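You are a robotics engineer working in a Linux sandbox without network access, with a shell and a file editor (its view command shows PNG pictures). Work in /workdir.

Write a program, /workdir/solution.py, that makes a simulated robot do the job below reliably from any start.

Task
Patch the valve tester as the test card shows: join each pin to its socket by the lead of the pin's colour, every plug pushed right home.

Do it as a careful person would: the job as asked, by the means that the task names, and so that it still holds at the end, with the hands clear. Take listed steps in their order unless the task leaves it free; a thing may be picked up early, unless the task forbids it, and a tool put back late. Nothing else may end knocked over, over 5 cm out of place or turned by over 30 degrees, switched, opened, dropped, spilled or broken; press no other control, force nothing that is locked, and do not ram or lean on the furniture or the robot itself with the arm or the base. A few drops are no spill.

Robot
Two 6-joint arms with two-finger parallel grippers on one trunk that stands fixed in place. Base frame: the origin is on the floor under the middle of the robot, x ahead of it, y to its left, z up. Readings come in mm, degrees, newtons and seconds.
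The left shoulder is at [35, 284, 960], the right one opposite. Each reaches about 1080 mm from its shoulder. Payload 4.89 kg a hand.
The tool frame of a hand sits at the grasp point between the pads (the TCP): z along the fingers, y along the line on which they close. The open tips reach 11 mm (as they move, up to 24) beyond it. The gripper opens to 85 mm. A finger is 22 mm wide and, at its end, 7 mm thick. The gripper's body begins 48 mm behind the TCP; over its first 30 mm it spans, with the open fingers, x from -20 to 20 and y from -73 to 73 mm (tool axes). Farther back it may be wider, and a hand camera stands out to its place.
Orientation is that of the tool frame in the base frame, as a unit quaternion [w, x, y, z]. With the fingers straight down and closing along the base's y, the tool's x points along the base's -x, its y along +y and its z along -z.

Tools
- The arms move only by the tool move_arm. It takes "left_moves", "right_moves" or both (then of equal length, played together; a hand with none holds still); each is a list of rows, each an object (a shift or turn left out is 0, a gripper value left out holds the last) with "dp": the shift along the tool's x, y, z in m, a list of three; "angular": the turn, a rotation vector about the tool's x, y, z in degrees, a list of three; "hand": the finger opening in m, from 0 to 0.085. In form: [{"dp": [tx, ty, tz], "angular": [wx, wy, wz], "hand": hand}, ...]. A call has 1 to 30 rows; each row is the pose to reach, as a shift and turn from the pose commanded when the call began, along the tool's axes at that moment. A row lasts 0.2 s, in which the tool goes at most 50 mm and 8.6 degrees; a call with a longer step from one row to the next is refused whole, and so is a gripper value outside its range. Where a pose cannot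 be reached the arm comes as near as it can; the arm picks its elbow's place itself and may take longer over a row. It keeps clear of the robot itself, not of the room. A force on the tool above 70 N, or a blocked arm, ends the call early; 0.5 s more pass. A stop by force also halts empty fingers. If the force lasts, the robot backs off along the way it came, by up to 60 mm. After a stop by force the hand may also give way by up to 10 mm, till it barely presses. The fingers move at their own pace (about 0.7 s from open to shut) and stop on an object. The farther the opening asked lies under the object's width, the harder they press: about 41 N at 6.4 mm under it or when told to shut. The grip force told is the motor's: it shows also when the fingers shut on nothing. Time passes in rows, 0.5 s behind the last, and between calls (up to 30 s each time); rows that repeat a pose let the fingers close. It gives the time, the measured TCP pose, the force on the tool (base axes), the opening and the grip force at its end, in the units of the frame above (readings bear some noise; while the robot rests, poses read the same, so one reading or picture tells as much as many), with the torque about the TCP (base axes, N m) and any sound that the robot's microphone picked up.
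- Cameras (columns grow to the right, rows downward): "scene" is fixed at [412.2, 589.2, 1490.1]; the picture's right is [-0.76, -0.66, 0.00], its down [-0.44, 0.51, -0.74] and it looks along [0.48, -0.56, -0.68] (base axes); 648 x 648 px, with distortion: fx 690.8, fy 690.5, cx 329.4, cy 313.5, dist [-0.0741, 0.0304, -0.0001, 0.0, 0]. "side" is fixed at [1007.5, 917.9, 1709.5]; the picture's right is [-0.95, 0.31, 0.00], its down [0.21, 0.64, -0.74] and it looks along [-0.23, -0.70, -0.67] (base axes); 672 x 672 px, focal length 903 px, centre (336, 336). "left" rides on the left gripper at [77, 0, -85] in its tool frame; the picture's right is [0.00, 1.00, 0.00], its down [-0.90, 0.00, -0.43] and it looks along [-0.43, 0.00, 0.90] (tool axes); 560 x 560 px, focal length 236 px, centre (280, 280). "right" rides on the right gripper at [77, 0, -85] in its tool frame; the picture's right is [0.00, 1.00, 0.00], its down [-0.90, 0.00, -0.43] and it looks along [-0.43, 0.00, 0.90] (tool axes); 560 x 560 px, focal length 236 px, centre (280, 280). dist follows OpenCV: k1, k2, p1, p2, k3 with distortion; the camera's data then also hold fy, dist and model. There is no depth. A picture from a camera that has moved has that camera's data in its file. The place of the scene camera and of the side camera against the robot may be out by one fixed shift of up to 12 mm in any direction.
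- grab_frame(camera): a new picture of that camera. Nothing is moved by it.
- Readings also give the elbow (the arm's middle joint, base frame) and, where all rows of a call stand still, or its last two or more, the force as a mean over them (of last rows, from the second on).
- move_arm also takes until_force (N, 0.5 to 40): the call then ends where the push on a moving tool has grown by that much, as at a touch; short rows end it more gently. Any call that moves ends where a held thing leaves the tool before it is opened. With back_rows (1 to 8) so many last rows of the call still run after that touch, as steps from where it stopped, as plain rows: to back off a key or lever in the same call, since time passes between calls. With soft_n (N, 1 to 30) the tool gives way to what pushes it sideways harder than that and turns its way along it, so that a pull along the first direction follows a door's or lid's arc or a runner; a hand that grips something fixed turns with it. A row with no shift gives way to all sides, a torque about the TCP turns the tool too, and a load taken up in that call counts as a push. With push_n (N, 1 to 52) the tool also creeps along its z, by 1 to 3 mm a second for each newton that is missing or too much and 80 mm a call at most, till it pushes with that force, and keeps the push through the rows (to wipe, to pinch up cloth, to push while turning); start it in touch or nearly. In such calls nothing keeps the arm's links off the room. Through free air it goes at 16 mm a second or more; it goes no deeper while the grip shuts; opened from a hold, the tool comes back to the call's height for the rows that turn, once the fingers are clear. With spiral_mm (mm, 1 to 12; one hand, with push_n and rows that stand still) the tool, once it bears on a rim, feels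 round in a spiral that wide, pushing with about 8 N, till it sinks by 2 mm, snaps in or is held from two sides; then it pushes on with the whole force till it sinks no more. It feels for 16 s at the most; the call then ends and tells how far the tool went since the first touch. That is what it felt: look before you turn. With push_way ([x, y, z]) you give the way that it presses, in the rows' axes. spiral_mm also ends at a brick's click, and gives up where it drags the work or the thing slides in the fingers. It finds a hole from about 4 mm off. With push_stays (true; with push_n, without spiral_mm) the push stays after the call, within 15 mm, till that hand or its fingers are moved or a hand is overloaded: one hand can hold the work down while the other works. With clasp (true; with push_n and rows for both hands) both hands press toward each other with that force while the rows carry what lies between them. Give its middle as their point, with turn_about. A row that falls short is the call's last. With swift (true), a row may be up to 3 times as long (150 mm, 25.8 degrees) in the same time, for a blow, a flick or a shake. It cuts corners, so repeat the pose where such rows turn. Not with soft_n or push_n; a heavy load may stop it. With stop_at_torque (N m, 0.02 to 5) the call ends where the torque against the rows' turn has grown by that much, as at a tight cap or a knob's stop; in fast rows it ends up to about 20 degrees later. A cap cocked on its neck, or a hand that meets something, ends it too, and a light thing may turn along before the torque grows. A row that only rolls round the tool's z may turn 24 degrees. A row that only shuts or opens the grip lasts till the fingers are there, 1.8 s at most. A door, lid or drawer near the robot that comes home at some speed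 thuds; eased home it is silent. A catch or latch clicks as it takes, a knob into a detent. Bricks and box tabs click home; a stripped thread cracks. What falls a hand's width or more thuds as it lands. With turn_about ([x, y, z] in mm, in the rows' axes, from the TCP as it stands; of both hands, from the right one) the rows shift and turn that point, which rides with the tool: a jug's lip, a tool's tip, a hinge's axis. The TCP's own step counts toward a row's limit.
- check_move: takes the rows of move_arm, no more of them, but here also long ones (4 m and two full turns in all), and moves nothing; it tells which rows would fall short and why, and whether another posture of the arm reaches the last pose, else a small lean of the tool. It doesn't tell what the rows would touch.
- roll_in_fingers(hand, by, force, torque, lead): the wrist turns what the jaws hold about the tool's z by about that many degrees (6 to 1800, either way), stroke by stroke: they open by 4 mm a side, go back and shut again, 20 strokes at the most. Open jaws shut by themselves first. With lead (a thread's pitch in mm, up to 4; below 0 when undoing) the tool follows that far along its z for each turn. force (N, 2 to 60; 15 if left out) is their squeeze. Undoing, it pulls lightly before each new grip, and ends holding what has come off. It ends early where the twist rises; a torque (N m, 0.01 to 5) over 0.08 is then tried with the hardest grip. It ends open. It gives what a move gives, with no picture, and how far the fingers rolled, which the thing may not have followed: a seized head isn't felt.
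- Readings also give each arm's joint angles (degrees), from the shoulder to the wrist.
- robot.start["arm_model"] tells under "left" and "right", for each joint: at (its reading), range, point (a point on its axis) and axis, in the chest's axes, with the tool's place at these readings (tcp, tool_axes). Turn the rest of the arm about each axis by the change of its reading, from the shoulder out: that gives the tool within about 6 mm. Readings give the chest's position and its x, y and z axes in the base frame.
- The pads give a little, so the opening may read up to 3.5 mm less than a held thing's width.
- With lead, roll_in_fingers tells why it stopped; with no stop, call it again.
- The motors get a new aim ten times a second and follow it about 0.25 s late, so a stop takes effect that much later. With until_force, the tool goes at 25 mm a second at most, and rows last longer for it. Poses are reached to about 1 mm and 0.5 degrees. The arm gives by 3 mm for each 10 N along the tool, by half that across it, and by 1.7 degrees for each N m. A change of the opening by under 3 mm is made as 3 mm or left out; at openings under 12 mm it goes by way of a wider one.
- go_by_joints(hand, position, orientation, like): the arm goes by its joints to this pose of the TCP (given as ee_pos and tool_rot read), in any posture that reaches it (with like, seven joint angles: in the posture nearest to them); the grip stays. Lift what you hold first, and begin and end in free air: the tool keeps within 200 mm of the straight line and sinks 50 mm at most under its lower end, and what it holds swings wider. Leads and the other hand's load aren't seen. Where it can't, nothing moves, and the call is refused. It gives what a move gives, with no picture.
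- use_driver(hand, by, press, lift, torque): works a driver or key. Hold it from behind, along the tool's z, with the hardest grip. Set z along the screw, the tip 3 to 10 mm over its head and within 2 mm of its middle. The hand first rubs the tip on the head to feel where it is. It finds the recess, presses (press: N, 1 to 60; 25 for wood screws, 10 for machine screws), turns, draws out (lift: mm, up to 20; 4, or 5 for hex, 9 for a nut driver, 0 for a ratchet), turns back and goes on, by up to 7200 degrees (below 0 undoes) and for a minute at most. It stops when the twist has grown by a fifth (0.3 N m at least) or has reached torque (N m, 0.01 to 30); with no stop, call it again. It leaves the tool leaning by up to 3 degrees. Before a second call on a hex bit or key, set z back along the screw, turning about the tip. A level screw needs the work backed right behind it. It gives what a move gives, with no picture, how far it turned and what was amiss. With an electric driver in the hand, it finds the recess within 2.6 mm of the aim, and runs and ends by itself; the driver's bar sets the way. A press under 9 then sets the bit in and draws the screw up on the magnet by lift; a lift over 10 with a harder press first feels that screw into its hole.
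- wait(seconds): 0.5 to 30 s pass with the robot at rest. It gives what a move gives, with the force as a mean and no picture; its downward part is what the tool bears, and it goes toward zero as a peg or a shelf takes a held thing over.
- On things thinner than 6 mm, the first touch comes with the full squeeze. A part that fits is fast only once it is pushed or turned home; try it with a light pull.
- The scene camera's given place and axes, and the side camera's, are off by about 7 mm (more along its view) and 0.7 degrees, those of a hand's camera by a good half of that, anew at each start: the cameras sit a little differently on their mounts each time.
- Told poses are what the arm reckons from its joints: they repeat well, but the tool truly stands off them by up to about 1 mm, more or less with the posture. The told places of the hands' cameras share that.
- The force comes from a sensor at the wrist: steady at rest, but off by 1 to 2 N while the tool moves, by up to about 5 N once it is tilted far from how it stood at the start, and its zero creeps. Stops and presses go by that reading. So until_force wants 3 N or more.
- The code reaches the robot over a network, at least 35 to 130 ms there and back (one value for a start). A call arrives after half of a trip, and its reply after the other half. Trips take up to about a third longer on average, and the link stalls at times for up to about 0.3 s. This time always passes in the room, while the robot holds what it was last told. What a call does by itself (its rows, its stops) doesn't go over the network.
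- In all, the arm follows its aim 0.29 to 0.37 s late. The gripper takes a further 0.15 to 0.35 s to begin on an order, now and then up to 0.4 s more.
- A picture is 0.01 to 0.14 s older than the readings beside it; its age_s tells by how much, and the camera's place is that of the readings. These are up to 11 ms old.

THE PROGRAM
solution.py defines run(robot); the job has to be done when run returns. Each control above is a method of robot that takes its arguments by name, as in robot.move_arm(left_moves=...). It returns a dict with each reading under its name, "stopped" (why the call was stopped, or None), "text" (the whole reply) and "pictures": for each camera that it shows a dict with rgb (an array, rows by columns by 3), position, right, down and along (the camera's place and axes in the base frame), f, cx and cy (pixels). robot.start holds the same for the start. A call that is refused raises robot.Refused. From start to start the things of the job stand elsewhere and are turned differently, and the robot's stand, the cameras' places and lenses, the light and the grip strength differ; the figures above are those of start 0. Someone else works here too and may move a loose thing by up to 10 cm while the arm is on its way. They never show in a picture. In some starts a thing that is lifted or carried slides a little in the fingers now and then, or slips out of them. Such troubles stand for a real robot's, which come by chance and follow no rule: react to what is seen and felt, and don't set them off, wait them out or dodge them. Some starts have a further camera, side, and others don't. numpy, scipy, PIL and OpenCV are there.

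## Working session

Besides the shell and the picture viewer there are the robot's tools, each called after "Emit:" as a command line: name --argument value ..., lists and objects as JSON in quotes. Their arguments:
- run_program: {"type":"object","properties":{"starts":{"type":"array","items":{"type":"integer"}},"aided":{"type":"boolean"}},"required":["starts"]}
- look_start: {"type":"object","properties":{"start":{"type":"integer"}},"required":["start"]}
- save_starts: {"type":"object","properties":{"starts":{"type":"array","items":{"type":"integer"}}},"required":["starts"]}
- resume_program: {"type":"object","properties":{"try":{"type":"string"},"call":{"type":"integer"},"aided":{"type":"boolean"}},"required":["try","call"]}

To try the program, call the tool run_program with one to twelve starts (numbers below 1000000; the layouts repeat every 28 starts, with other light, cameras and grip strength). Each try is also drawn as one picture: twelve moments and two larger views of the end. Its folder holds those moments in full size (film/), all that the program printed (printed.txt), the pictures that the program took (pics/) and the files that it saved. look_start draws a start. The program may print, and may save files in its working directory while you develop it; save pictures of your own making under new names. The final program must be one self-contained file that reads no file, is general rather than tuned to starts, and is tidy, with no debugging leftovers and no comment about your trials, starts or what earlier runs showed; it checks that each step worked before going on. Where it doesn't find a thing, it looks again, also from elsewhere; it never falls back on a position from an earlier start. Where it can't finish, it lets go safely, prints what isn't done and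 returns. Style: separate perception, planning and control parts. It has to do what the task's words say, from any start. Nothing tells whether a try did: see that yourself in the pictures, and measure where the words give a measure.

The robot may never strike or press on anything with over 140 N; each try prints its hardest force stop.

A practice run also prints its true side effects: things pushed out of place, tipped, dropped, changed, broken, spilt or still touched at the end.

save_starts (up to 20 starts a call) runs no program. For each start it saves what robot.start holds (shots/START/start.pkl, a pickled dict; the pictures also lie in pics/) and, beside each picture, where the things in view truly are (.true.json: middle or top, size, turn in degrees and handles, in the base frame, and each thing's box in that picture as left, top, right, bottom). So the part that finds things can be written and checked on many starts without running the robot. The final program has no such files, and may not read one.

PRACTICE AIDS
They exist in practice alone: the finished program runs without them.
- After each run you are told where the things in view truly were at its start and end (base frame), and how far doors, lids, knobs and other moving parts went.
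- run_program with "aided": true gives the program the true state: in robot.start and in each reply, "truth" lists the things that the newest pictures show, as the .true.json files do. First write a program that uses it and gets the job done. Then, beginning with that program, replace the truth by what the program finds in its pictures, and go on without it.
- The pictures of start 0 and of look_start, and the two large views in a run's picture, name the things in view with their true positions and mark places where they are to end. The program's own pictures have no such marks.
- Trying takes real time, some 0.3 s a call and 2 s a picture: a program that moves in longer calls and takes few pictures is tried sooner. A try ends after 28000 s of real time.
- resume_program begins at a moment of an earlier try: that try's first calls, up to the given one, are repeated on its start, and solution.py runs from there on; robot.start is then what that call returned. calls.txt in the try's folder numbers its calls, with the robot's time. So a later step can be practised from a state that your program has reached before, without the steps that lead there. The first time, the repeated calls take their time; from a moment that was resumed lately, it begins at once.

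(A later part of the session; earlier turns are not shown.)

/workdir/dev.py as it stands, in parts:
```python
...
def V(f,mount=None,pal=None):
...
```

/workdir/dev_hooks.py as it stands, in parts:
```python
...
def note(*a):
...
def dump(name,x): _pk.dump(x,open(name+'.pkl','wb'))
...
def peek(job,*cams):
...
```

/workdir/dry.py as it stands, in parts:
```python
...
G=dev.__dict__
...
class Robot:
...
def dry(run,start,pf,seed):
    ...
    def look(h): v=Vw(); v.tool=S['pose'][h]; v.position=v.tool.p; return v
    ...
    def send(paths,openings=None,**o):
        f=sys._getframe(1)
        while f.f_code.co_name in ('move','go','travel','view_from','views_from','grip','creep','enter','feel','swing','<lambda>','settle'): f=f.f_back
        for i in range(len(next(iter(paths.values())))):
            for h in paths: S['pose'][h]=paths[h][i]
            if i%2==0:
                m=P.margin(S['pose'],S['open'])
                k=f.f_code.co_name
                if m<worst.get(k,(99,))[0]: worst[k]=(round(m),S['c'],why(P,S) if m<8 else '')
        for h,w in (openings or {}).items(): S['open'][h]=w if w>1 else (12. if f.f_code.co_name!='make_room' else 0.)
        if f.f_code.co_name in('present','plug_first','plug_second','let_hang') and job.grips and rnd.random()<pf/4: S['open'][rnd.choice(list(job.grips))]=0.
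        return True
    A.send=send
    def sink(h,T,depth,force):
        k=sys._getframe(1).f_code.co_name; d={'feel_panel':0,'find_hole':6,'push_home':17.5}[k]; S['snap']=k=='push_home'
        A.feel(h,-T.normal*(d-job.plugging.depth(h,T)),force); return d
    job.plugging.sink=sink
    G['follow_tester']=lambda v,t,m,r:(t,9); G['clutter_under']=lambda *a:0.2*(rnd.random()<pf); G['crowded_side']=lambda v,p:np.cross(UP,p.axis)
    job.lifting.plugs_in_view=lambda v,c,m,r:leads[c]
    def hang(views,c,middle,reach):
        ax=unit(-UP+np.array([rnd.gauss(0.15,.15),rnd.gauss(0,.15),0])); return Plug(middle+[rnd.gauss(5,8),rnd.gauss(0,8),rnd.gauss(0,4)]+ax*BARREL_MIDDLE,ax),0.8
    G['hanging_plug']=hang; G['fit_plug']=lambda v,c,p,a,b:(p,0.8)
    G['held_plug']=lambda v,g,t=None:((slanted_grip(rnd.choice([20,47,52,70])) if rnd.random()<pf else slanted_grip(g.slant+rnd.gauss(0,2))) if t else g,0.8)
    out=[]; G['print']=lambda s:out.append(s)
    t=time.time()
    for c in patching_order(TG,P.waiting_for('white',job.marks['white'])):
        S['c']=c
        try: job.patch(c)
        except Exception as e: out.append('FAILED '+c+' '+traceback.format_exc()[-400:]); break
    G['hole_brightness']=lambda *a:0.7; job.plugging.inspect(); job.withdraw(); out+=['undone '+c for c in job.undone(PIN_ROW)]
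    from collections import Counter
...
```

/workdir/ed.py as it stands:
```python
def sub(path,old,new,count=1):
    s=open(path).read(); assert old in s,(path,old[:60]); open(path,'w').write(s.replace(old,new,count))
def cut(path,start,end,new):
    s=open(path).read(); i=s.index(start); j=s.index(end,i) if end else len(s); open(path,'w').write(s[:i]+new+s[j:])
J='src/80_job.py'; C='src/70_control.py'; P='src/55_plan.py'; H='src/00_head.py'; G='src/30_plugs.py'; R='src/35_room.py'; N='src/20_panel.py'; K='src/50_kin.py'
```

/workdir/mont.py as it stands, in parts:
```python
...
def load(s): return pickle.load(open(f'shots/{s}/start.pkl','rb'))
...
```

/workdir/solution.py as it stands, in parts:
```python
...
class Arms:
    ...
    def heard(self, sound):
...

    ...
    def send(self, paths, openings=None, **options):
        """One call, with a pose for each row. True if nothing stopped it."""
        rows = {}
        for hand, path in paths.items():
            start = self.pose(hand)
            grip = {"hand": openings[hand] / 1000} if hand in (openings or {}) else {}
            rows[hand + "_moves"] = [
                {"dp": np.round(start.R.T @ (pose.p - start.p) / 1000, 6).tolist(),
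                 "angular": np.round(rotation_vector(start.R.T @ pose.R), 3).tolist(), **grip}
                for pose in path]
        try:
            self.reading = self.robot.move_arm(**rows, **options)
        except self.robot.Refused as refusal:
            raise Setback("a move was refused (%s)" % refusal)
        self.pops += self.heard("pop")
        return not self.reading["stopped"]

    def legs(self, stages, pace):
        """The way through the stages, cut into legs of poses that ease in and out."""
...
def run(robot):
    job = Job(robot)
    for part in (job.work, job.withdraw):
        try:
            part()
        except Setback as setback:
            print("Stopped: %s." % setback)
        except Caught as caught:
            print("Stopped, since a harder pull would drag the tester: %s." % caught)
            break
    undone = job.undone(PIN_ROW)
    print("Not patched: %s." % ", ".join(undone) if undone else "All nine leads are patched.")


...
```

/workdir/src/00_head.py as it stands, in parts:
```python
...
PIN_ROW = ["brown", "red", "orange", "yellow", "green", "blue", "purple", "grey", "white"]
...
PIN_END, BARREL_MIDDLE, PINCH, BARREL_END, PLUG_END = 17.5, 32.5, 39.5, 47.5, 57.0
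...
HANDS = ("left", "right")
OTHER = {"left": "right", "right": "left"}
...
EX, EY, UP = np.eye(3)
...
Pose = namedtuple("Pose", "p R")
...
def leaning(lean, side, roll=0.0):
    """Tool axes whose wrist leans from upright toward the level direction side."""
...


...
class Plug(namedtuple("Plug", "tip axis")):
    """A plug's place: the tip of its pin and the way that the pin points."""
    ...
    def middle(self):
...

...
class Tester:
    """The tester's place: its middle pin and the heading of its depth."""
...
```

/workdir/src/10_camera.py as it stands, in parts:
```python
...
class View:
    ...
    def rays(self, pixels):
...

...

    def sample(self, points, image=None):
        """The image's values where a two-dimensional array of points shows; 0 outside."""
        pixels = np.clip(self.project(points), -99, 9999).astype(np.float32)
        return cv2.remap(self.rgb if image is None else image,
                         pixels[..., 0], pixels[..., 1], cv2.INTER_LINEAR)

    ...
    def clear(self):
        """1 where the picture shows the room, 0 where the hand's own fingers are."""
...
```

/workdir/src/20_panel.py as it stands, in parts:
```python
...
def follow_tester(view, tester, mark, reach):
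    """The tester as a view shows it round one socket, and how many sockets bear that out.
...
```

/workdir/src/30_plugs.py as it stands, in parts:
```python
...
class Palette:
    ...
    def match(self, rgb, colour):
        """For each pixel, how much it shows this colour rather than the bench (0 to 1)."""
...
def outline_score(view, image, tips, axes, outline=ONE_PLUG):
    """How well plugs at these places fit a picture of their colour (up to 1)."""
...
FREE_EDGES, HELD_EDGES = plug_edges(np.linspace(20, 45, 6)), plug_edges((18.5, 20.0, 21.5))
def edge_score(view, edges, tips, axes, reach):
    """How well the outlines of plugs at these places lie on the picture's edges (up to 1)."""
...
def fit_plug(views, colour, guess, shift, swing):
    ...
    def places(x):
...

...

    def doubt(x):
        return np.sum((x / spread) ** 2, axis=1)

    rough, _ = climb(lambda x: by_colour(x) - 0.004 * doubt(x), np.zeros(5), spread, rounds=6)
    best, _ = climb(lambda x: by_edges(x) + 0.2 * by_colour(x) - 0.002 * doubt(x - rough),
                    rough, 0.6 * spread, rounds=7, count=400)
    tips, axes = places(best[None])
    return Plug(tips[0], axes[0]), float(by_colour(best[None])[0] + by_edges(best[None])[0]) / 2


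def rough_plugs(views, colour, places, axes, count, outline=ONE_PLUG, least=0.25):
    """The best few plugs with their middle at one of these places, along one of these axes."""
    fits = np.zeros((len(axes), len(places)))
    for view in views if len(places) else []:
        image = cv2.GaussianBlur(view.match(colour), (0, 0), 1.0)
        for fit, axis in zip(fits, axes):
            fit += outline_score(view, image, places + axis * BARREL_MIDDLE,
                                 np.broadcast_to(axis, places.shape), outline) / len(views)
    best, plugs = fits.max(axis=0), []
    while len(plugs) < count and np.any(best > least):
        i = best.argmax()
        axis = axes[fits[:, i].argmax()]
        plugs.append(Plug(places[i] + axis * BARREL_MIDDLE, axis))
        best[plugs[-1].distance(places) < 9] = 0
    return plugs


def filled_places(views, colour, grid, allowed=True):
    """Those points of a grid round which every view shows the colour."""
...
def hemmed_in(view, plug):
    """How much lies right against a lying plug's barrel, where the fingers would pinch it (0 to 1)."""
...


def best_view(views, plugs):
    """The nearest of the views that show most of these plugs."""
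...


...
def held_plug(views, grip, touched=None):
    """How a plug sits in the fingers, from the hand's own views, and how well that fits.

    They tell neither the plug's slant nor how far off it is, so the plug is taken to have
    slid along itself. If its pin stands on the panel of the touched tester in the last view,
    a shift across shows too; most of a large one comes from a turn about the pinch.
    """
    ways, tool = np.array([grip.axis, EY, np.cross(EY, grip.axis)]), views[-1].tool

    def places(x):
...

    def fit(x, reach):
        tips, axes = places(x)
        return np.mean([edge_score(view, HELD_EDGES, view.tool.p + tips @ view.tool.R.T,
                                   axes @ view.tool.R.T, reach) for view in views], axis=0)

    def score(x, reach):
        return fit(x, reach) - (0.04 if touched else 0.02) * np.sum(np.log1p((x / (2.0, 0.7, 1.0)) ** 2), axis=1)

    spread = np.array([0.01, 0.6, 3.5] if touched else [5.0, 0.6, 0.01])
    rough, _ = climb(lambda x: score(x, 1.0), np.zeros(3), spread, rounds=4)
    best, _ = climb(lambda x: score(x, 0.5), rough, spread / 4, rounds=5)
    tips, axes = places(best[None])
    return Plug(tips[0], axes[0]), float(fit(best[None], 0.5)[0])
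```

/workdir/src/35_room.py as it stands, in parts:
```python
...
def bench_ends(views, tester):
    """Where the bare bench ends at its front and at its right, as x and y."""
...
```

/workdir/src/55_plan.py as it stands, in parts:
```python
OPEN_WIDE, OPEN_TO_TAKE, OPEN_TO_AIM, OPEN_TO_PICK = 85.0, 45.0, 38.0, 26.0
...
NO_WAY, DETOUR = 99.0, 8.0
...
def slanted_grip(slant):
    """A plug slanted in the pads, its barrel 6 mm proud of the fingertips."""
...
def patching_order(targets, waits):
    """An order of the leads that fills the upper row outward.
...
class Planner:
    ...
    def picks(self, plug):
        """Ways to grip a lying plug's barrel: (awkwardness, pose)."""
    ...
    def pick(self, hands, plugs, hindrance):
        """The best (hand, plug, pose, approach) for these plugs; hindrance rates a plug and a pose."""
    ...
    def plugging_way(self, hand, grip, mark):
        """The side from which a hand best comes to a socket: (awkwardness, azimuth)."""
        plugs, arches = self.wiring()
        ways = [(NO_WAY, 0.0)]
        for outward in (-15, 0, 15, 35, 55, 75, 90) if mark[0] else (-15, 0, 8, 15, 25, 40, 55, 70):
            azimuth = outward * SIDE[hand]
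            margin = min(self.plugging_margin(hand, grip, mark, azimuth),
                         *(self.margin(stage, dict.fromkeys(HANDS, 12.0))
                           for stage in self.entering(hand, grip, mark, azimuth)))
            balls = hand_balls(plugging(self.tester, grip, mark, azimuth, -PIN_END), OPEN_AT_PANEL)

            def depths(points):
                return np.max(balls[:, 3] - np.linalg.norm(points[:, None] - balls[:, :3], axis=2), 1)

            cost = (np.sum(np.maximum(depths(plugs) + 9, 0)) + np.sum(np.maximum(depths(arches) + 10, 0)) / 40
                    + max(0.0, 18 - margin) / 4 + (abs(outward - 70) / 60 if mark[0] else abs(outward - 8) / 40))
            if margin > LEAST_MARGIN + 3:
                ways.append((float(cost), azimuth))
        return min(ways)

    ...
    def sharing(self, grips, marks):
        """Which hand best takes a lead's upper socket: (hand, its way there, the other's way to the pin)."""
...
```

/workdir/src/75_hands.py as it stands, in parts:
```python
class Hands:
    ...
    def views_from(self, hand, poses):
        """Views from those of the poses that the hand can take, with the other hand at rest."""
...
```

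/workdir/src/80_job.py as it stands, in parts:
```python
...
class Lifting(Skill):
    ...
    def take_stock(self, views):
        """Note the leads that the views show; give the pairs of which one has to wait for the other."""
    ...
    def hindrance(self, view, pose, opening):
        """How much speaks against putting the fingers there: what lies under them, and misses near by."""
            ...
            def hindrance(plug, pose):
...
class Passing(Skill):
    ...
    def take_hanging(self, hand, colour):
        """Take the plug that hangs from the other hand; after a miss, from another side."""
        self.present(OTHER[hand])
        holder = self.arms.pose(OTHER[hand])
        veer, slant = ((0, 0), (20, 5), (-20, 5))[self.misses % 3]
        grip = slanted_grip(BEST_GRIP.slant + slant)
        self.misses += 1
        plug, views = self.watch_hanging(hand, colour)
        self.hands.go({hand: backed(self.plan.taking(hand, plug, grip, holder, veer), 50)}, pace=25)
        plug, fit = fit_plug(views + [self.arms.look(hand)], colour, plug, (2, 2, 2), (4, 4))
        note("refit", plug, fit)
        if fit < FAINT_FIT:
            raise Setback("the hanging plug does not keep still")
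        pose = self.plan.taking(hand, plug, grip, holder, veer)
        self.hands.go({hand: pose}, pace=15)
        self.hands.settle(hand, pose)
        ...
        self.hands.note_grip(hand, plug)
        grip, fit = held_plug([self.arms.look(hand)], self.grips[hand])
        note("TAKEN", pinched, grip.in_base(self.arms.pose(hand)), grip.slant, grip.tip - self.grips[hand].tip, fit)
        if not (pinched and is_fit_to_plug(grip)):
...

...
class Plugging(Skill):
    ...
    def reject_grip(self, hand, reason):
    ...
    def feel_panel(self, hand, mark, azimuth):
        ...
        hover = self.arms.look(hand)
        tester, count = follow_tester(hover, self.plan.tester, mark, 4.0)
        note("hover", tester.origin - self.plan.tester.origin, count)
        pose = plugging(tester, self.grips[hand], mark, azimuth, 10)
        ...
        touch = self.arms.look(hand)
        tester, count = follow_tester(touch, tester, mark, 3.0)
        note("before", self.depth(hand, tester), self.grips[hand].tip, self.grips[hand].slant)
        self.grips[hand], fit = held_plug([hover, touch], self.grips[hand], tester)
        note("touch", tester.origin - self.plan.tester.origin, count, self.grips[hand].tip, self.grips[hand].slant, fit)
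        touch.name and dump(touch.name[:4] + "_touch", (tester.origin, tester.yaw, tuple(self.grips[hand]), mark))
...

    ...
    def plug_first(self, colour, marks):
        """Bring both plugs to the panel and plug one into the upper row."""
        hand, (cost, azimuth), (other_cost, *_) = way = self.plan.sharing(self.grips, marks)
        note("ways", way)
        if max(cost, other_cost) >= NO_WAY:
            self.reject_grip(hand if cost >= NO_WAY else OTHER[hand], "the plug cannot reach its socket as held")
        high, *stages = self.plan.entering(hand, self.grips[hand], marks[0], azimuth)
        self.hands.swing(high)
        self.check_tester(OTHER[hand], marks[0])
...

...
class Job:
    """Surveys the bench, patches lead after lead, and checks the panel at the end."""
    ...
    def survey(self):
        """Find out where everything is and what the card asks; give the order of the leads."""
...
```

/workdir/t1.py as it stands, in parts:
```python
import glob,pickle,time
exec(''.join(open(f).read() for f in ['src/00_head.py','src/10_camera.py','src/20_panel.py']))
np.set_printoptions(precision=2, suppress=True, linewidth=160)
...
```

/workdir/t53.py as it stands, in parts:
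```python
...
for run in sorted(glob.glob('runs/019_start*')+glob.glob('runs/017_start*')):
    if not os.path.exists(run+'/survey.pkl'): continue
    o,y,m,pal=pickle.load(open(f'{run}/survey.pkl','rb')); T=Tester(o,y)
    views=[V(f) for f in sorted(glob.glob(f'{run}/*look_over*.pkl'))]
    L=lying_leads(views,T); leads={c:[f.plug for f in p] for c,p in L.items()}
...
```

View /workdir/v/a.png

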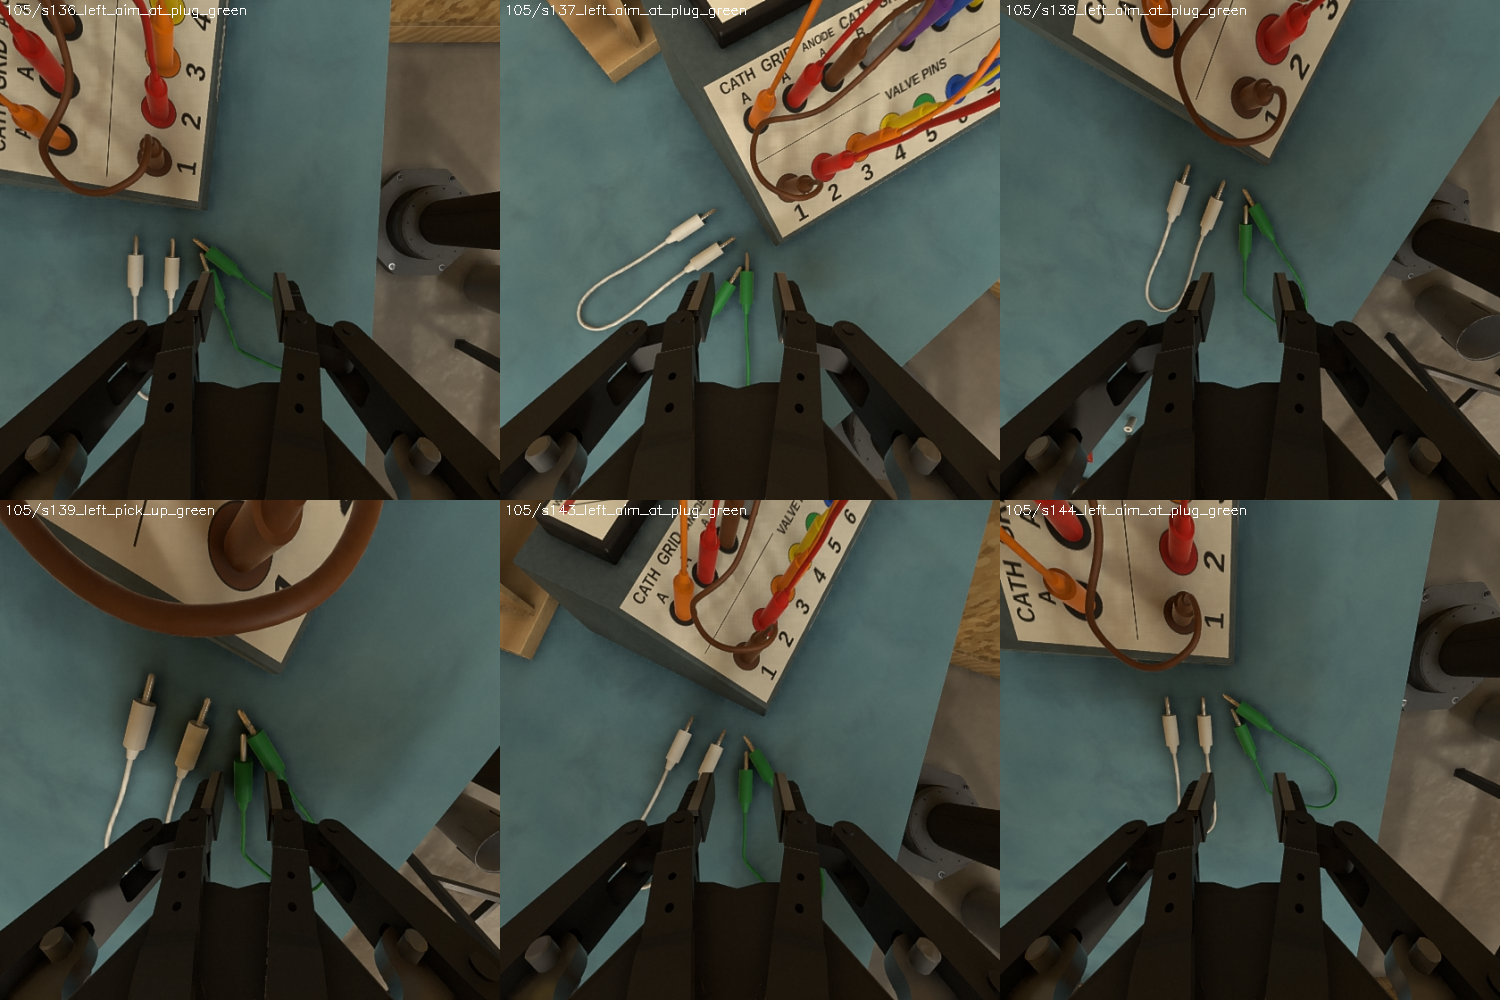

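```bash
cd /workdir && cat > clean.py <<'E'
import glob,re,ast,sys
src=''.join(open(f).read() for f in sorted(glob.glob('/workdir/src/[0-9]*.py')))
out=[l for l in src.split('\n') if not re.match(r'\s*(note\(|peek\(|dump\(|touch\.name)',l)]
text='\n'.join(out).rstrip()+'\n'
open(sys.argv[1],'w').write(text)
tree=ast.parse(text)
loads={n.id for n in ast.walk(tree) if isinstance(n,ast.Name) and isinstance(n.ctx,ast.Load)}|{n.attr for n in ast.walk(tree) if isinstance(n,ast.Attribute) and isinstance(n.ctx,ast.Load)}
for n in ast.walk(tree):
    if isinstance(n,(ast.FunctionDef,ast.ClassDef)) and n.name not in loads and not n.name.startswith('__'): print('unused def',n.name)
    if isinstance(n,ast.Attribute) and isinstance(n.ctx,ast.Store) and n.attr not in loads: print('unused attr',n.attr)
    if isinstance(n,ast.FunctionDef):
        l={m.id for m in ast.walk(n) if isinstance(m,ast.Name) and isinstance(m.ctx,ast.Load)}
        for m in ast.walk(n):
            if isinstance(m,ast.Name) and isinstance(m.ctx,ast.Store) and m.id not in l and m.id!='_': print('unused local',n.name,m.id,m.lineno)
        for a in n.args.args:
            if a.arg not in l and a.arg not in('self','_'): print('unused arg',n.name,a.arg)
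for n in tree.body:
    if isinstance(n,ast.Assign):
        for m in ast.walk(n):
            if isinstance(m,ast.Name) and isinstance(m.ctx,ast.Store) and m.id not in loads: print('unused const',m.id)
print(len(text.split('\n')),'lines; longest',max(map(len,out)), sum(len(l)>110 for l in out), [w for w in('note(','peek(','dump(','truth','open(') if w in text])
E
python clean.py /tmp/clean.py; python -m pyflakes /tmp/clean.py; cat src/50_kin.py; awk 'length>110{print FILENAME":"FNR": "$0}' /tmp/clean.py
```

```text
unused local rough_plugs fit 635
unused local rough_plugs fit 636
unused def run
unused def on_plane
unused local feel_panel count 2019
unused local feel_panel count 2025
unused local feel_panel fit 2026
unused local plug_first way 2101
2286 lines; longest 117 10 []
# ======================================================================== planning

class ArmModel:
    """One arm's kinematics, from the robot's description of its joints."""

    def __init__(self, model, chest):
        self.used = [i for i, (low, high) in enumerate(model["range"]) if high > low]
        self.home = np.array(model["at"])[self.used]
        self.limits = np.array(model["range"])[self.used].T + [[4, 4, 14, 6, 0, 5],
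                                                               [-4, -4, -4, -6, 0, -5]]
        self.limits[:, 4] = 16, 164
        self.points = chest.p + np.array(model["point"])[self.used] @ chest.R.T
        self.axes = unit(np.array(model["axis"])[self.used]) @ chest.R.T
        tool = np.array(model["tool_axes"]) @ chest.R.T
        self.tool = Pose(chest.p + chest.R @ model["tcp"], frame(tool[2], tool[0]))

    def forward(self, joints):
        """The tool's pose, and a point on each joint with the joint's axis."""
        R, shift = np.eye(3), np.zeros(3)
        points, axes = np.empty((6, 3)), np.empty((6, 3))
        for i, angle in enumerate(joints - self.home):
            points[i], axes[i] = R @ self.points[i] + shift, R @ self.axes[i]
            R = R @ turn(self.axes[i], angle)
            shift = points[i] - R @ self.points[i]
        return Pose(R @ self.tool.p + shift, R @ self.tool.R), points, axes

    def solve(self, pose):
        """Joint angles for a pose, in the arm's posture at the start; None if out of reach."""
        roll = tilt_and_roll(pose.R)[1] - tilt_and_roll(self.tool.R)[1]
        joints = self.home + np.eye(6)[5] * roll * np.sign(self.axes[5, 2])
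        for _ in range(16):
            tool, points, axes = self.forward(joints)
            miss = np.concatenate([pose.p - tool.p,
                                   200 * np.radians(rotation_vector(pose.R @ tool.R.T))])
            if np.linalg.norm(miss) < 0.5:
                return joints
            jacobian = np.vstack([np.cross(axes, tool.p - points).T, 200 * axes.T])
            step = np.degrees(np.linalg.solve(jacobian.T @ jacobian + 25 * np.eye(6),
                                              jacobian.T @ miss))
            joints = joints + step * min(1.0, 25 / (np.abs(step).max() + 1e-9))
        return None

    def strain(self, joints):
        """By how many degrees the joints overstep their limits."""
        return float(np.max([self.limits[0] - joints, joints - self.limits[1], np.zeros(6)]))

    def balls(self, joints):
        """Balls (x, y, z, radius) that cover the forearm and the wrist."""
        tool, points, _ = self.forward(joints)
        elbow, first, second, flange = points[2:6]
        third = flange - tool.R[:, 2] * 100
        centres = [elbow + (first - elbow) * share for share in (0, 0.25, 0.5, 0.75)]
        centres += [first, (first + second) / 2, second, (second + third) / 2, third]
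        return np.column_stack([centres, [70, 52, 48, 48, 66, 46, 64, 46, 58]])


def hand_balls(pose, opening):
    """Balls (x, y, z, radius) that cover a hand and its camera; the first four are the pads."""
    half, tip = opening / 2, finger_tip(opening)
    balls = [(x, side * (half + 3.5), tip - 6, 7) for x in (-6, 6) for side in (-1, 1)]
    for side in (-1, 1):
        balls += [(0, side * (half + 4), tip - 24, 12), (0, side * (half + 7), tip - 46, 17),
                  (0, side * (half / 2 + 30), -52, 24)]
    balls += [(0, 0, -72, 36), (0, 0, -105, 42), (-40, 0, -100, 25), (52, 0, -105, 18),
              (82, 0, -96, 23), (0, 0, -150, 43), (0, 0, -195, 44)]
    balls = np.array(balls, float)
    return np.column_stack([pose.p + balls[:, :3] @ pose.R.T, balls[:, 3]])


def balls_gap(a, b):
    apart = np.linalg.norm(a[:, None, :3] - b[None, :, :3], axis=2)
    return float(np.min(apart - a[:, 3:] - b[:, 3]))


/tmp/clean.py:539:     points = np.vstack([(np.array(half + [(PLUG_END + 4 + side * 3, 0, 0, 0, 1.0), (-5 + side * 2, 0, 0, 0, -1.0)])
/tmp/clean.py:670:     """Where plugs of a colour may lie round middle, alone or side by side, each with the fit that it needs."""
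/tmp/clean.py:676:     alone, paired = (filled_places([view], colour, grid, on_bench & test) for test in (filling < 0.8, filling > 0.6))
/tmp/clean.py:778:     return min((view.sample(socket + ring).max(axis=2).min() / np.median(view.sample(pin + 8 * ring).max(axis=2))
/tmp/clean.py:807:         return fit(x, reach) - (0.04 if touched else 0.02) * np.sum(np.log1p((x / (2.0, 0.7, 1.0)) ** 2), axis=1)
/tmp/clean.py:1315:         rated = [(cost + hindrance(plug, pose), plug, pose) for plug in plugs for cost, pose in self.picks(plug)]
/tmp/clean.py:1485:                     + max(0.0, 18 - margin) / 4 + (abs(outward - 70) / 60 if mark[0] else abs(outward - 8) / 40))
/tmp/clean.py:1799:             views += self.hands.views_from(hand, [Pose(tester.origin + (ahead, 270 * side, 110), leaning(lean, -EX))
/tmp/clean.py:1877:         """Grip a lying plug's barrel. The fingers close in above any lead beside it, so as not to pinch that."""
/tmp/clean.py:2103:             self.reject_grip(hand if cost >= NO_WAY else OTHER[hand], "the plug cannot reach its socket as held")
python3.13: No module named pyflakes
```

```bash
cd /workdir && python - <<'E'
from ed import *
cut('src/10_camera.py','    def on_plane','    def sample','')
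sub(G,'''        for fit, axis in zip(fits, axes):
            fit += outline_score(view, image, places + axis * BARREL_MIDDLE,
                                 np.broadcast_to(axis, places.shape), outline) / len(views)
''','''        for i, axis in enumerate(axes):
            fits[i] += outline_score(view, image, places + axis * BARREL_MIDDLE,
                                     np.broadcast_to(axis, places.shape), outline) / len(views)
''')
sub(G,'''    points = np.vstack([(np.array(half + [(PLUG_END + 4 + side * 3, 0, 0, 0, 1.0), (-5 + side * 2, 0, 0, 0, -1.0)])
                         + (0, 0, 0, apart / 2, 0)) * (1, 1, 1, side, 1) for side in (-1, 1)])
''','''    halves = []
    for side in (-1, 1):
        ends = [(PLUG_END + 4 + side * 3, 0, 0, 0, 1.0), (-5 + side * 2, 0, 0, 0, -1.0)]
        halves.append((np.array(half + ends) + (0, 0, 0, apart / 2, 0)) * (1, 1, 1, side, 1))
    points = np.vstack(halves)
''')
sub(G,'''    """Where plugs of a colour may lie round middle, alone or side by side, each with the fit that it needs."""''','''    """Where plugs of a colour may lie, alone or side by side, each with the fit that it needs."""''')
sub(G,'''    alone, paired = (filled_places([view], colour, grid, on_bench & test) for test in (filling < 0.8, filling > 0.6))
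''','''    alone = filled_places([view], colour, grid, on_bench & (filling < 0.8))
    paired = filled_places([view], colour, grid, on_bench & (filling > 0.6))
''')
sub(G,'''    return min((view.sample(socket + ring).max(axis=2).min() / np.median(view.sample(pin + 8 * ring).max(axis=2))
                for view in views if view.sample(socket + 8 * ring, view.clear()).min() > 0.99), default=1.0)
''','''    views = [view for view in views if view.sample(socket + 8 * ring, view.clear()).min() > 0.99]
    return min((view.sample(socket + ring).max(axis=2).min()
                / np.median(view.sample(pin + 8 * ring).max(axis=2)) for view in views), default=1.0)
''')
sub(G,'''        return fit(x, reach) - (0.04 if touched else 0.02) * np.sum(np.log1p((x / (2.0, 0.7, 1.0)) ** 2), axis=1)
''','''        doubt = np.sum(np.log1p((x / (2.0, 0.7, 1.0)) ** 2), axis=1)
        return fit(x, reach) - (0.04 if touched else 0.02) * doubt
''')
sub(P,'''        rated = [(cost + hindrance(plug, pose), plug, pose) for plug in plugs for cost, pose in self.picks(plug)]''','''        rated = [(cost + hindrance(plug, pose), plug, pose)
                 for plug in plugs for cost, pose in self.picks(plug)]''')
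sub(P,'''            cost = (np.sum(np.maximum(depths(plugs) + 9, 0)) + np.sum(np.maximum(depths(arches) + 10, 0)) / 40
                    + max(0.0, 18 - margin) / 4 + (abs(outward - 70) / 60 if mark[0] else abs(outward - 8) / 40))
''','''            cost = (np.sum(np.maximum(depths(plugs) + 9, 0))
                    + np.sum(np.maximum(depths(arches) + 10, 0)) / 40 + max(0.0, 18 - margin) / 4
                    + (abs(outward - 70) / 60 if mark[0] else abs(outward - 8) / 40))
''')
sub(J,'''            views += self.hands.views_from(hand, [Pose(tester.origin + (ahead, 270 * side, 110), leaning(lean, -EX))
                                                  for ahead, lean in ((-60, 5), (70, 20))])
''','''            views += self.hands.views_from(hand, [
                Pose(tester.origin + (ahead, 270 * side, 110), leaning(lean, -EX))
                for ahead, lean in ((-60, 5), (70, 20))])
''')
sub(J,'''"""Grip a lying plug's barrel. The fingers close in above any lead beside it, so as not to pinch that."""''','''"""Grip a lying plug's barrel. The fingers close in above any lead beside it, to spare that."""''')
sub(J,'''            self.reject_grip(hand if cost >= NO_WAY else OTHER[hand], "the plug cannot reach its socket as held")
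''','''            self.reject_grip(hand if cost >= NO_WAY else OTHER[hand],
                             "the plug cannot reach its socket as held")
''')
sub(J,'''(other_cost, *_) = way = self.plan.sharing(self.grips, marks)
        note("ways", way)''','''(other_cost, *_) = self.plan.sharing(self.grips, marks)
        note("ways", hand, cost, azimuth, other_cost)''')
sub(J,'''        tester, count = follow_tester(hover, self.plan.tester, mark, 4.0)
        note("hover", tester.origin - self.plan.tester.origin, count)''','''        tester, _ = follow_tester(hover, self.plan.tester, mark, 4.0)
        note("hover", tester.origin - self.plan.tester.origin, _)''')
sub(J,'''        tester, count = follow_tester(touch, tester, mark, 3.0)''','''        tester, _ = follow_tester(touch, tester, mark, 3.0)''')
sub(J,'''        self.grips[hand], fit = held_plug([hover, touch], self.grips[hand], tester)
        note("touch", tester.origin - self.plan.tester.origin, count, self.grips[hand].tip, self.grips[hand].slant, fit)''','''        self.grips[hand] = held_plug([hover, touch], self.grips[hand], tester)
        note("touch", tester.origin - self.plan.tester.origin, _, self.grips[hand].tip, self.grips[hand].slant)''')
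sub(J,'''        grip, fit = held_plug([self.arms.look(hand)], self.grips[hand])''','''        grip = held_plug([self.arms.look(hand)], self.grips[hand])''')
sub(J,'grip.tip - self.grips[hand].tip, fit)','grip.tip - self.grips[hand].tip)')
sub(G,'''    return Plug(tips[0], axes[0]), float(fit(best[None], 0.5)[0])''','''    return Plug(tips[0], axes[0])''')
sub(G,'''from the hand's own views, and how well that fits.''','''from the hand's own views.''')
sub(G,'''    def fit(x, reach):
        tips, axes = places(x)
        return np.mean([edge_score(view, HELD_EDGES, view.tool.p + tips @ view.tool.R.T,
                                   axes @ view.tool.R.T, reach) for view in views], axis=0)

    def score(x, reach):
        doubt = np.sum(np.log1p((x / (2.0, 0.7, 1.0)) ** 2), axis=1)
        return fit(x, reach) - (0.04 if touched else 0.02) * doubt
''','''    def score(x, reach):
        tips, axes = places(x)
        fit = np.mean([edge_score(view, HELD_EDGES, view.tool.p + tips @ view.tool.R.T,
                                  axes @ view.tool.R.T, reach) for view in views], axis=0)
        doubt = np.sum(np.log1p((x / (2.0, 0.7, 1.0)) ** 2), axis=1)
        return fit - (0.04 if touched else 0.02) * doubt
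''')
sub('dry.py',"else slanted_grip(g.slant+rnd.gauss(0,2))) if t else g,0.8)","else slanted_grip(g.slant+rnd.gauss(0,2))) if t else g)")
sub('dry.py',"G['crowded_side']=","G['hemmed_in']=lambda *a:0; G['best_view']=lambda v,p:v[0]; G['crowded_side']=")
sub('dry.py',"'grip','creep'","'grip','pinch','creep'")
E
grep -n "rays(" src/*; python clean.py /tmp/clean.py; head -c 1500 runs/019_start99/calls.txt; grep -c thud runs/019_start99/calls.txt; sed -n 60,80p dry.py; head -30 e7.py e8.py
```

```text
src/10_camera.py:24:    def rays(self, pixels):
unused def run
2289 lines; longest 110 0 []
1 1.8 s move_arm
2 4.5 s move_arm
3 4.6 s grab_frame
4 6.7 s move_arm
5 6.8 s grab_frame
6 8.4 s move_arm
7 8.4 s grab_frame
8 11.0 s move_arm
9 11.1 s grab_frame
10 14.7 s move_arm
11 14.7 s grab_frame
12 17.3 s move_arm
13 17.4 s grab_frame
14 21.6 s move_arm
15 25.4 s move_arm
16 25.4 s grab_frame
17 27.0 s move_arm
18 27.1 s grab_frame
19 29.7 s move_arm
20 29.8 s grab_frame
21 33.4 s move_arm
22 33.5 s grab_frame
23 36.0 s move_arm
24 36.1 s grab_frame
25 38.8 s move_arm
26 38.9 s grab_frame
27 42.1 s move_arm
28 45.7 s move_arm
29 45.8 s grab_frame
30 50.9 s move_arm
31 51.0 s grab_frame
32 52.8 s move_arm
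33 52.8 s grab_frame
34 56.4 s move_arm
35 59.4 s move_arm
36 59.5 s grab_frame
37 61.3 s move_arm
38 61.3 s grab_frame
39 83.4 s move_arm
40 83.5 s grab_frame
41 85.4 s move_arm
42 87.1 s move_arm
43 88.4 s move_arm
44 89.8 s move_arm
45 91.5 s move_arm
46 93.2 s move_arm
47 95.5 s move_arm
48 106.3 s move_arm
49 111.7 s move_arm
50 116.8 s move_arm
51 120.4 s move_arm
52 123.3 s move_arm
53 127.9 s wait
54 128.0 s grab_frame
55 130.9 s move_arm
56 131.0 s grab_frame
57 133.0 s move_arm
58 133.0 s grab_frame
59 135.2 s move_arm
60 136.8 s move_arm
61 136.8 s grab_frame
62 141.7 s move_arm
63 143.3 s move_arm
64 145.2 s move_arm
65 149.1 s move_arm
66 153.7 s wait
67 153.7 s grab_frame
68 157.2 s move_arm
69 157.2 s grab_frame
70 159.3 s move_arm
71 159.4 s grab_frame
72 161.6 s move_arm
73 162.5 s move_arm
74 164.0 s move_arm
75 164.1 s grab_frame
76 170.3 s move_arm0
    t=time.time()
    for c in patching_order(TG,P.waiting_for('white',job.marks['white'])):
        S['c']=c
        try: job.patch(c)
        except Exception as e: out.append('FAILED '+c+' '+traceback.format_exc()[-400:]); break
    G['hole_brightness']=lambda *a:0.7; job.plugging.inspect(); job.withdraw(); out+=['undone '+c for c in job.undone(PIN_ROW)]
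    from collections import Counter
    print(run[-10:],'%.0fs'%(time.time()-t),{k:v for k,v in worst.items() if v[0]<8},dict(Counter(o.split(': ',1)[-1] if not o.startswith('FAIL') else o for o in out)))
if __name__=='__main__':
    for run in sys.argv[2:]: dry(run,int(run.split('start')[1]),float(sys.argv[1]),1)
==> e7.py <==
def run(robot):
    job=Job(robot); A=job.arms; TAG[0]='_blue'
    o,y,m=[791.135,-72.532,781.995],0.41686,{'left':np.array([3.331,0.709,-8.016,0.109,-0.172,-0.004]),'right':np.array([2.301,2.616,-1.304,0.261,0.342,0.454])}; GRIP=([22.998,0,44.885],[0.574,0,0.819])
    T=job.plan.tester=Tester(o,y); A.mounts=m; h='left'; grip=Plug(*map(np.array,GRIP)); mark=(1,5)
    near=job.plan.plugging(grip,mark,55,3)
    def height(): return float((grip.in_base(A.pose(h)).tip-T.socket(*mark))@T.normal)
    def where(): 
        d=grip.in_base(A.pose(h)).tip-T.socket(*mark); return np.array([d@X,d@Y,d@T.normal])
    def force(): 
        d=A.force(h)-F0; return np.array([d@X,d@Y,d@T.normal])
    Y=near.R[:,1]; X=unit(across(near.R[:,0],T.normal))
    def peck(dx,dy,pace=1.2,f=3.5):
        p=shifted(near,X*dx+Y*dy)
        A.move({h:shifted(A.pose(h),T.normal*(3-height()))},{h:p},pace=6); 
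        A.send({h:[shifted(p,-T.normal*s) for s in np.arange(pace,13.1,pace)]},until_force=f)
        note('PECK',dx,dy,'%.2f %.2f %.2f'%tuple(where()),force(),A.reading['stopped'] and A.reading['stopped'][:20])
    A.move({h:near},pace=5); A.wait(0.5); F0=A.force(h)
    def front(): 
        v=A.look(h); p,fit=held_plug([v],grip,2,3); note('   front px',np.round(v.project(p.in_base(v.tool).at(PIN_END))*10),fit)
    front()
    peck(2.3,0.3,1.5,6)
    n=0
    for i in range(24):
        A.send({h:[shifted(A.pose(h),-T.normal*1.5)]*3}); note('PUSH',where(),force(),A.heard('snap'),A.reading['left_moment'])
        if force()[2]>40: break
    front()
    for i in range(30):
        A.send({h:[shifted(A.pose(h),T.normal*1.5)]*3}); note('PULL',where(),force(),[l for l in A.reading['text'].splitlines() if 'heard' in l],A.reading['stopped'])
        if where()[2]>3: break
    front()

==> e8.py <==
def run(robot):
    job=Job(robot); A=job.arms; TAG[0]='_blue'
    T=job.plan.tester=Tester([743.7,-113.3,782.2],2.67); A.mounts={'left':np.array([-0.2,1.9,-4.,0.5,-0.5,-0.1]),'right':np.zeros(6)}
    h='left'; job.grips[h]=Plug(np.array([22.6,-0.2,44.2]),turn(EY,35.58)@UP)
    A.look(h)
    A.grip(h,15); note(A.force(h),A.reading['left_moment']); A.wait(2); A.look(h)
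    A.grip(h,SHUT); note(A.force(h),A.reading['left_moment']); A.look(h)
    for f in (24,40):
        d=job.sink(h,T,PIN_END+25,f); note('PUSH',f,d,A.heard('snap'))
        if A.heard('snap'): break
    A.look(h)
    A.grip(h,23); p=A.pose(h)
    A.move({h:backed(p,60)},pace=5,until_force=6); A.look(h)
    A.move({h:p},pace=5,until_force=6); A.grip(h,SHUT)
    for f in (8,12,16,20,26):
        A.feel(h,T.normal*30,f); note('PULL',f,(A.pose(h).p-p.p)@T.normal,A.heard('pop'))
        if not A.reading['stopped']: break
    A.look(h)
```

```bash
cd /workdir && python - <<'E'
from ed import *
cut('src/10_camera.py','    def rays(self','    def sample','')
sub(C,'''        self.pops += self.heard("pop")
''','''        self.pops += self.heard("pop")
        if self.heard("thud"):
            print("Something was heard to fall.")
''')
sub(J,'''            print("Stopped, since a harder pull would drag the tester: %s." % caught)
            break
''','''            print("Stopped, since a harder pull would drag the tester: %s." % caught)
            break
        except (ArithmeticError, LookupError, ValueError, cv2.error) as error:
            print("Stopped, since a picture or a reading made no sense: %r." % error)
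''')
E
python clean.py solution.py; timeout 550 python dry.py 0.15 runs/019_start99 runs/019_start103 runs/017_start83
```

```text
unused def run
2289 lines; longest 110 0 []
19_start99 22s {'draw_back': (7, 'yellow', 'left ball 21 at [591. 267. 812.]')} {'the plug has shifted in the fingers': 1, 'a plug left the fingers': 3, 'the arm cannot push the plug home from this side': 1}
9_start103 29s {} {'the plug has shifted in the fingers': 2, 'a plug left the fingers': 1, 'the arm cannot push the plug home from this side': 1}
17_start83 23s {} {'the plug has shifted in the fingers': 1, 'a plug left the fingers': 2}
```

```bash
cd /workdir && cat > t54.py <<'E'
from dev import *
import dev
dev.note=lambda *a:None
TG=dict(zip(PIN_ROW,[2,1,0,6,7,5,4,3,8]))
for run in sys.argv[1:]:
    if not os.path.exists(run+'/survey.pkl'): continue
    o,y,m,pal=pickle.load(open(f'{run}/survey.pkl','rb')); T=Tester(o,y); s=int(run.split('start')[1])
    views=[V(f) for f in sorted(glob.glob(f'{run}/*look_over*.pkl'))]
    class Rb: start=pickle.load(open(f'shots/{s%28}/start.pkl','rb'))
    job=Job(Rb); P=job.plan; P.tester=T; P.front,P.wall=bench_ends(views,T)
    L=job.lifting; w=L.take_stock(views); out=[]
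    for c in sorted({c for p in w for c in p}):
        pl=L.leads[c]; v=best_view(views,pl); t=time.time()
        h,plug,pose,ap=P.pick(HANDS,pl,lambda plug,pose:L.hindrance(v,pose,OPEN_TO_PICK)+15*hemmed_in(v,plug))
        out.append('%s %s hem %.2f (max %.2f) skew %.0f %.1fs'%(c,plug.middle[:2].round(),hemmed_in(v,plug),max(hemmed_in(v,p) for p in pl),np.degrees(np.arcsin(plug.axis@pose.R[:,1])),time.time()-t))
    print(run[5:],s%28,w,' '.join(c[:3] for c in patching_order(TG,w)),*out,sep='\n    ' if 0 else ' | ')
E
python t54.py runs/019_start{84,87,93,99,103,105,109,110} runs/017_start56
```

```text
019_start84 | 0 | {('grey', 'yellow')} | blu pur yel gre bro red ora gre whi | grey [ 675. -141.] hem 0.00 (max 0.00) skew -0 0.1s | yellow [ 732. -260.] hem 0.06 (max 0.30) skew 0 0.1s
019_start87 | 3 | {('yellow', 'grey')} | blu pur gre bro red ora yel gre whi | grey [ 637. -215.] hem 0.00 (max 0.00) skew 0 0.1s | yellow [ 656. -314.] hem 0.36 (max 0.36) skew 0 0.1s
019_start93 | 9 | {('yellow', 'grey'), ('brown', 'green')} | blu pur gre yel gre bro red ora whi | brown [648. 144.] hem 0.00 (max 0.00) skew 0 0.1s | green [762. 162.] hem 0.00 (max 0.00) skew -0 0.1s | grey [ 706. -263.] hem 0.00 (max 0.00) skew 0 0.2s | yellow [ 644. -171.] hem 0.10 (max 0.12) skew -0 0.1s
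019_start99 | 15 | {('brown', 'green')} | blu pur yel gre gre bro red ora whi | brown [690. 161.] hem 0.00 (max 0.36) skew -0 0.1s | green [662.  74.] hem 0.00 (max 0.01) skew -0 0.1s
019_start103 | 19 | {('yellow', 'grey'), ('green', 'brown')} | blu pur gre bro red ora yel gre whi | brown [699.  53.] hem 0.00 (max 0.00) skew -0 0.1s | green [727. 142.] hem 0.12 (max 0.14) skew 12 0.1s | grey [ 733. -258.] hem 0.00 (max 0.01) skew 0 0.1s | yellow [ 699. -344.] hem 0.04 (max 0.16) skew -0 0.1s
019_start105 | 21 | {('green', 'brown'), ('brown', 'green')} | blu pur yel gre bro red ora gre whi | brown [674.  14.] hem 0.00 (max 0.00) skew -0 0.1s | green [726.  61.] hem 0.00 (max 0.00) skew -0 0.1s
019_start109 | 25 | {('green', 'brown')} | blu pur yel gre bro red ora gre whi | brown [704. 133.] hem 0.00 (max 0.00) skew -0 0.1s | green [691. 208.] hem 0.00 (max 0.56) skew 0 0.1s
019_start110 | 26 | {('grey', 'yellow')} | blu pur yel gre bro red ora gre whi | grey [ 633. -192.] hem 0.00 (max 0.00) skew 0 0.1s | yellow [ 633. -282.] hem 0.02 (max 0.44) skew 0 0.1s
017_start56 | 0 | set() | blu pur yel gre bro red ora gre whi
```

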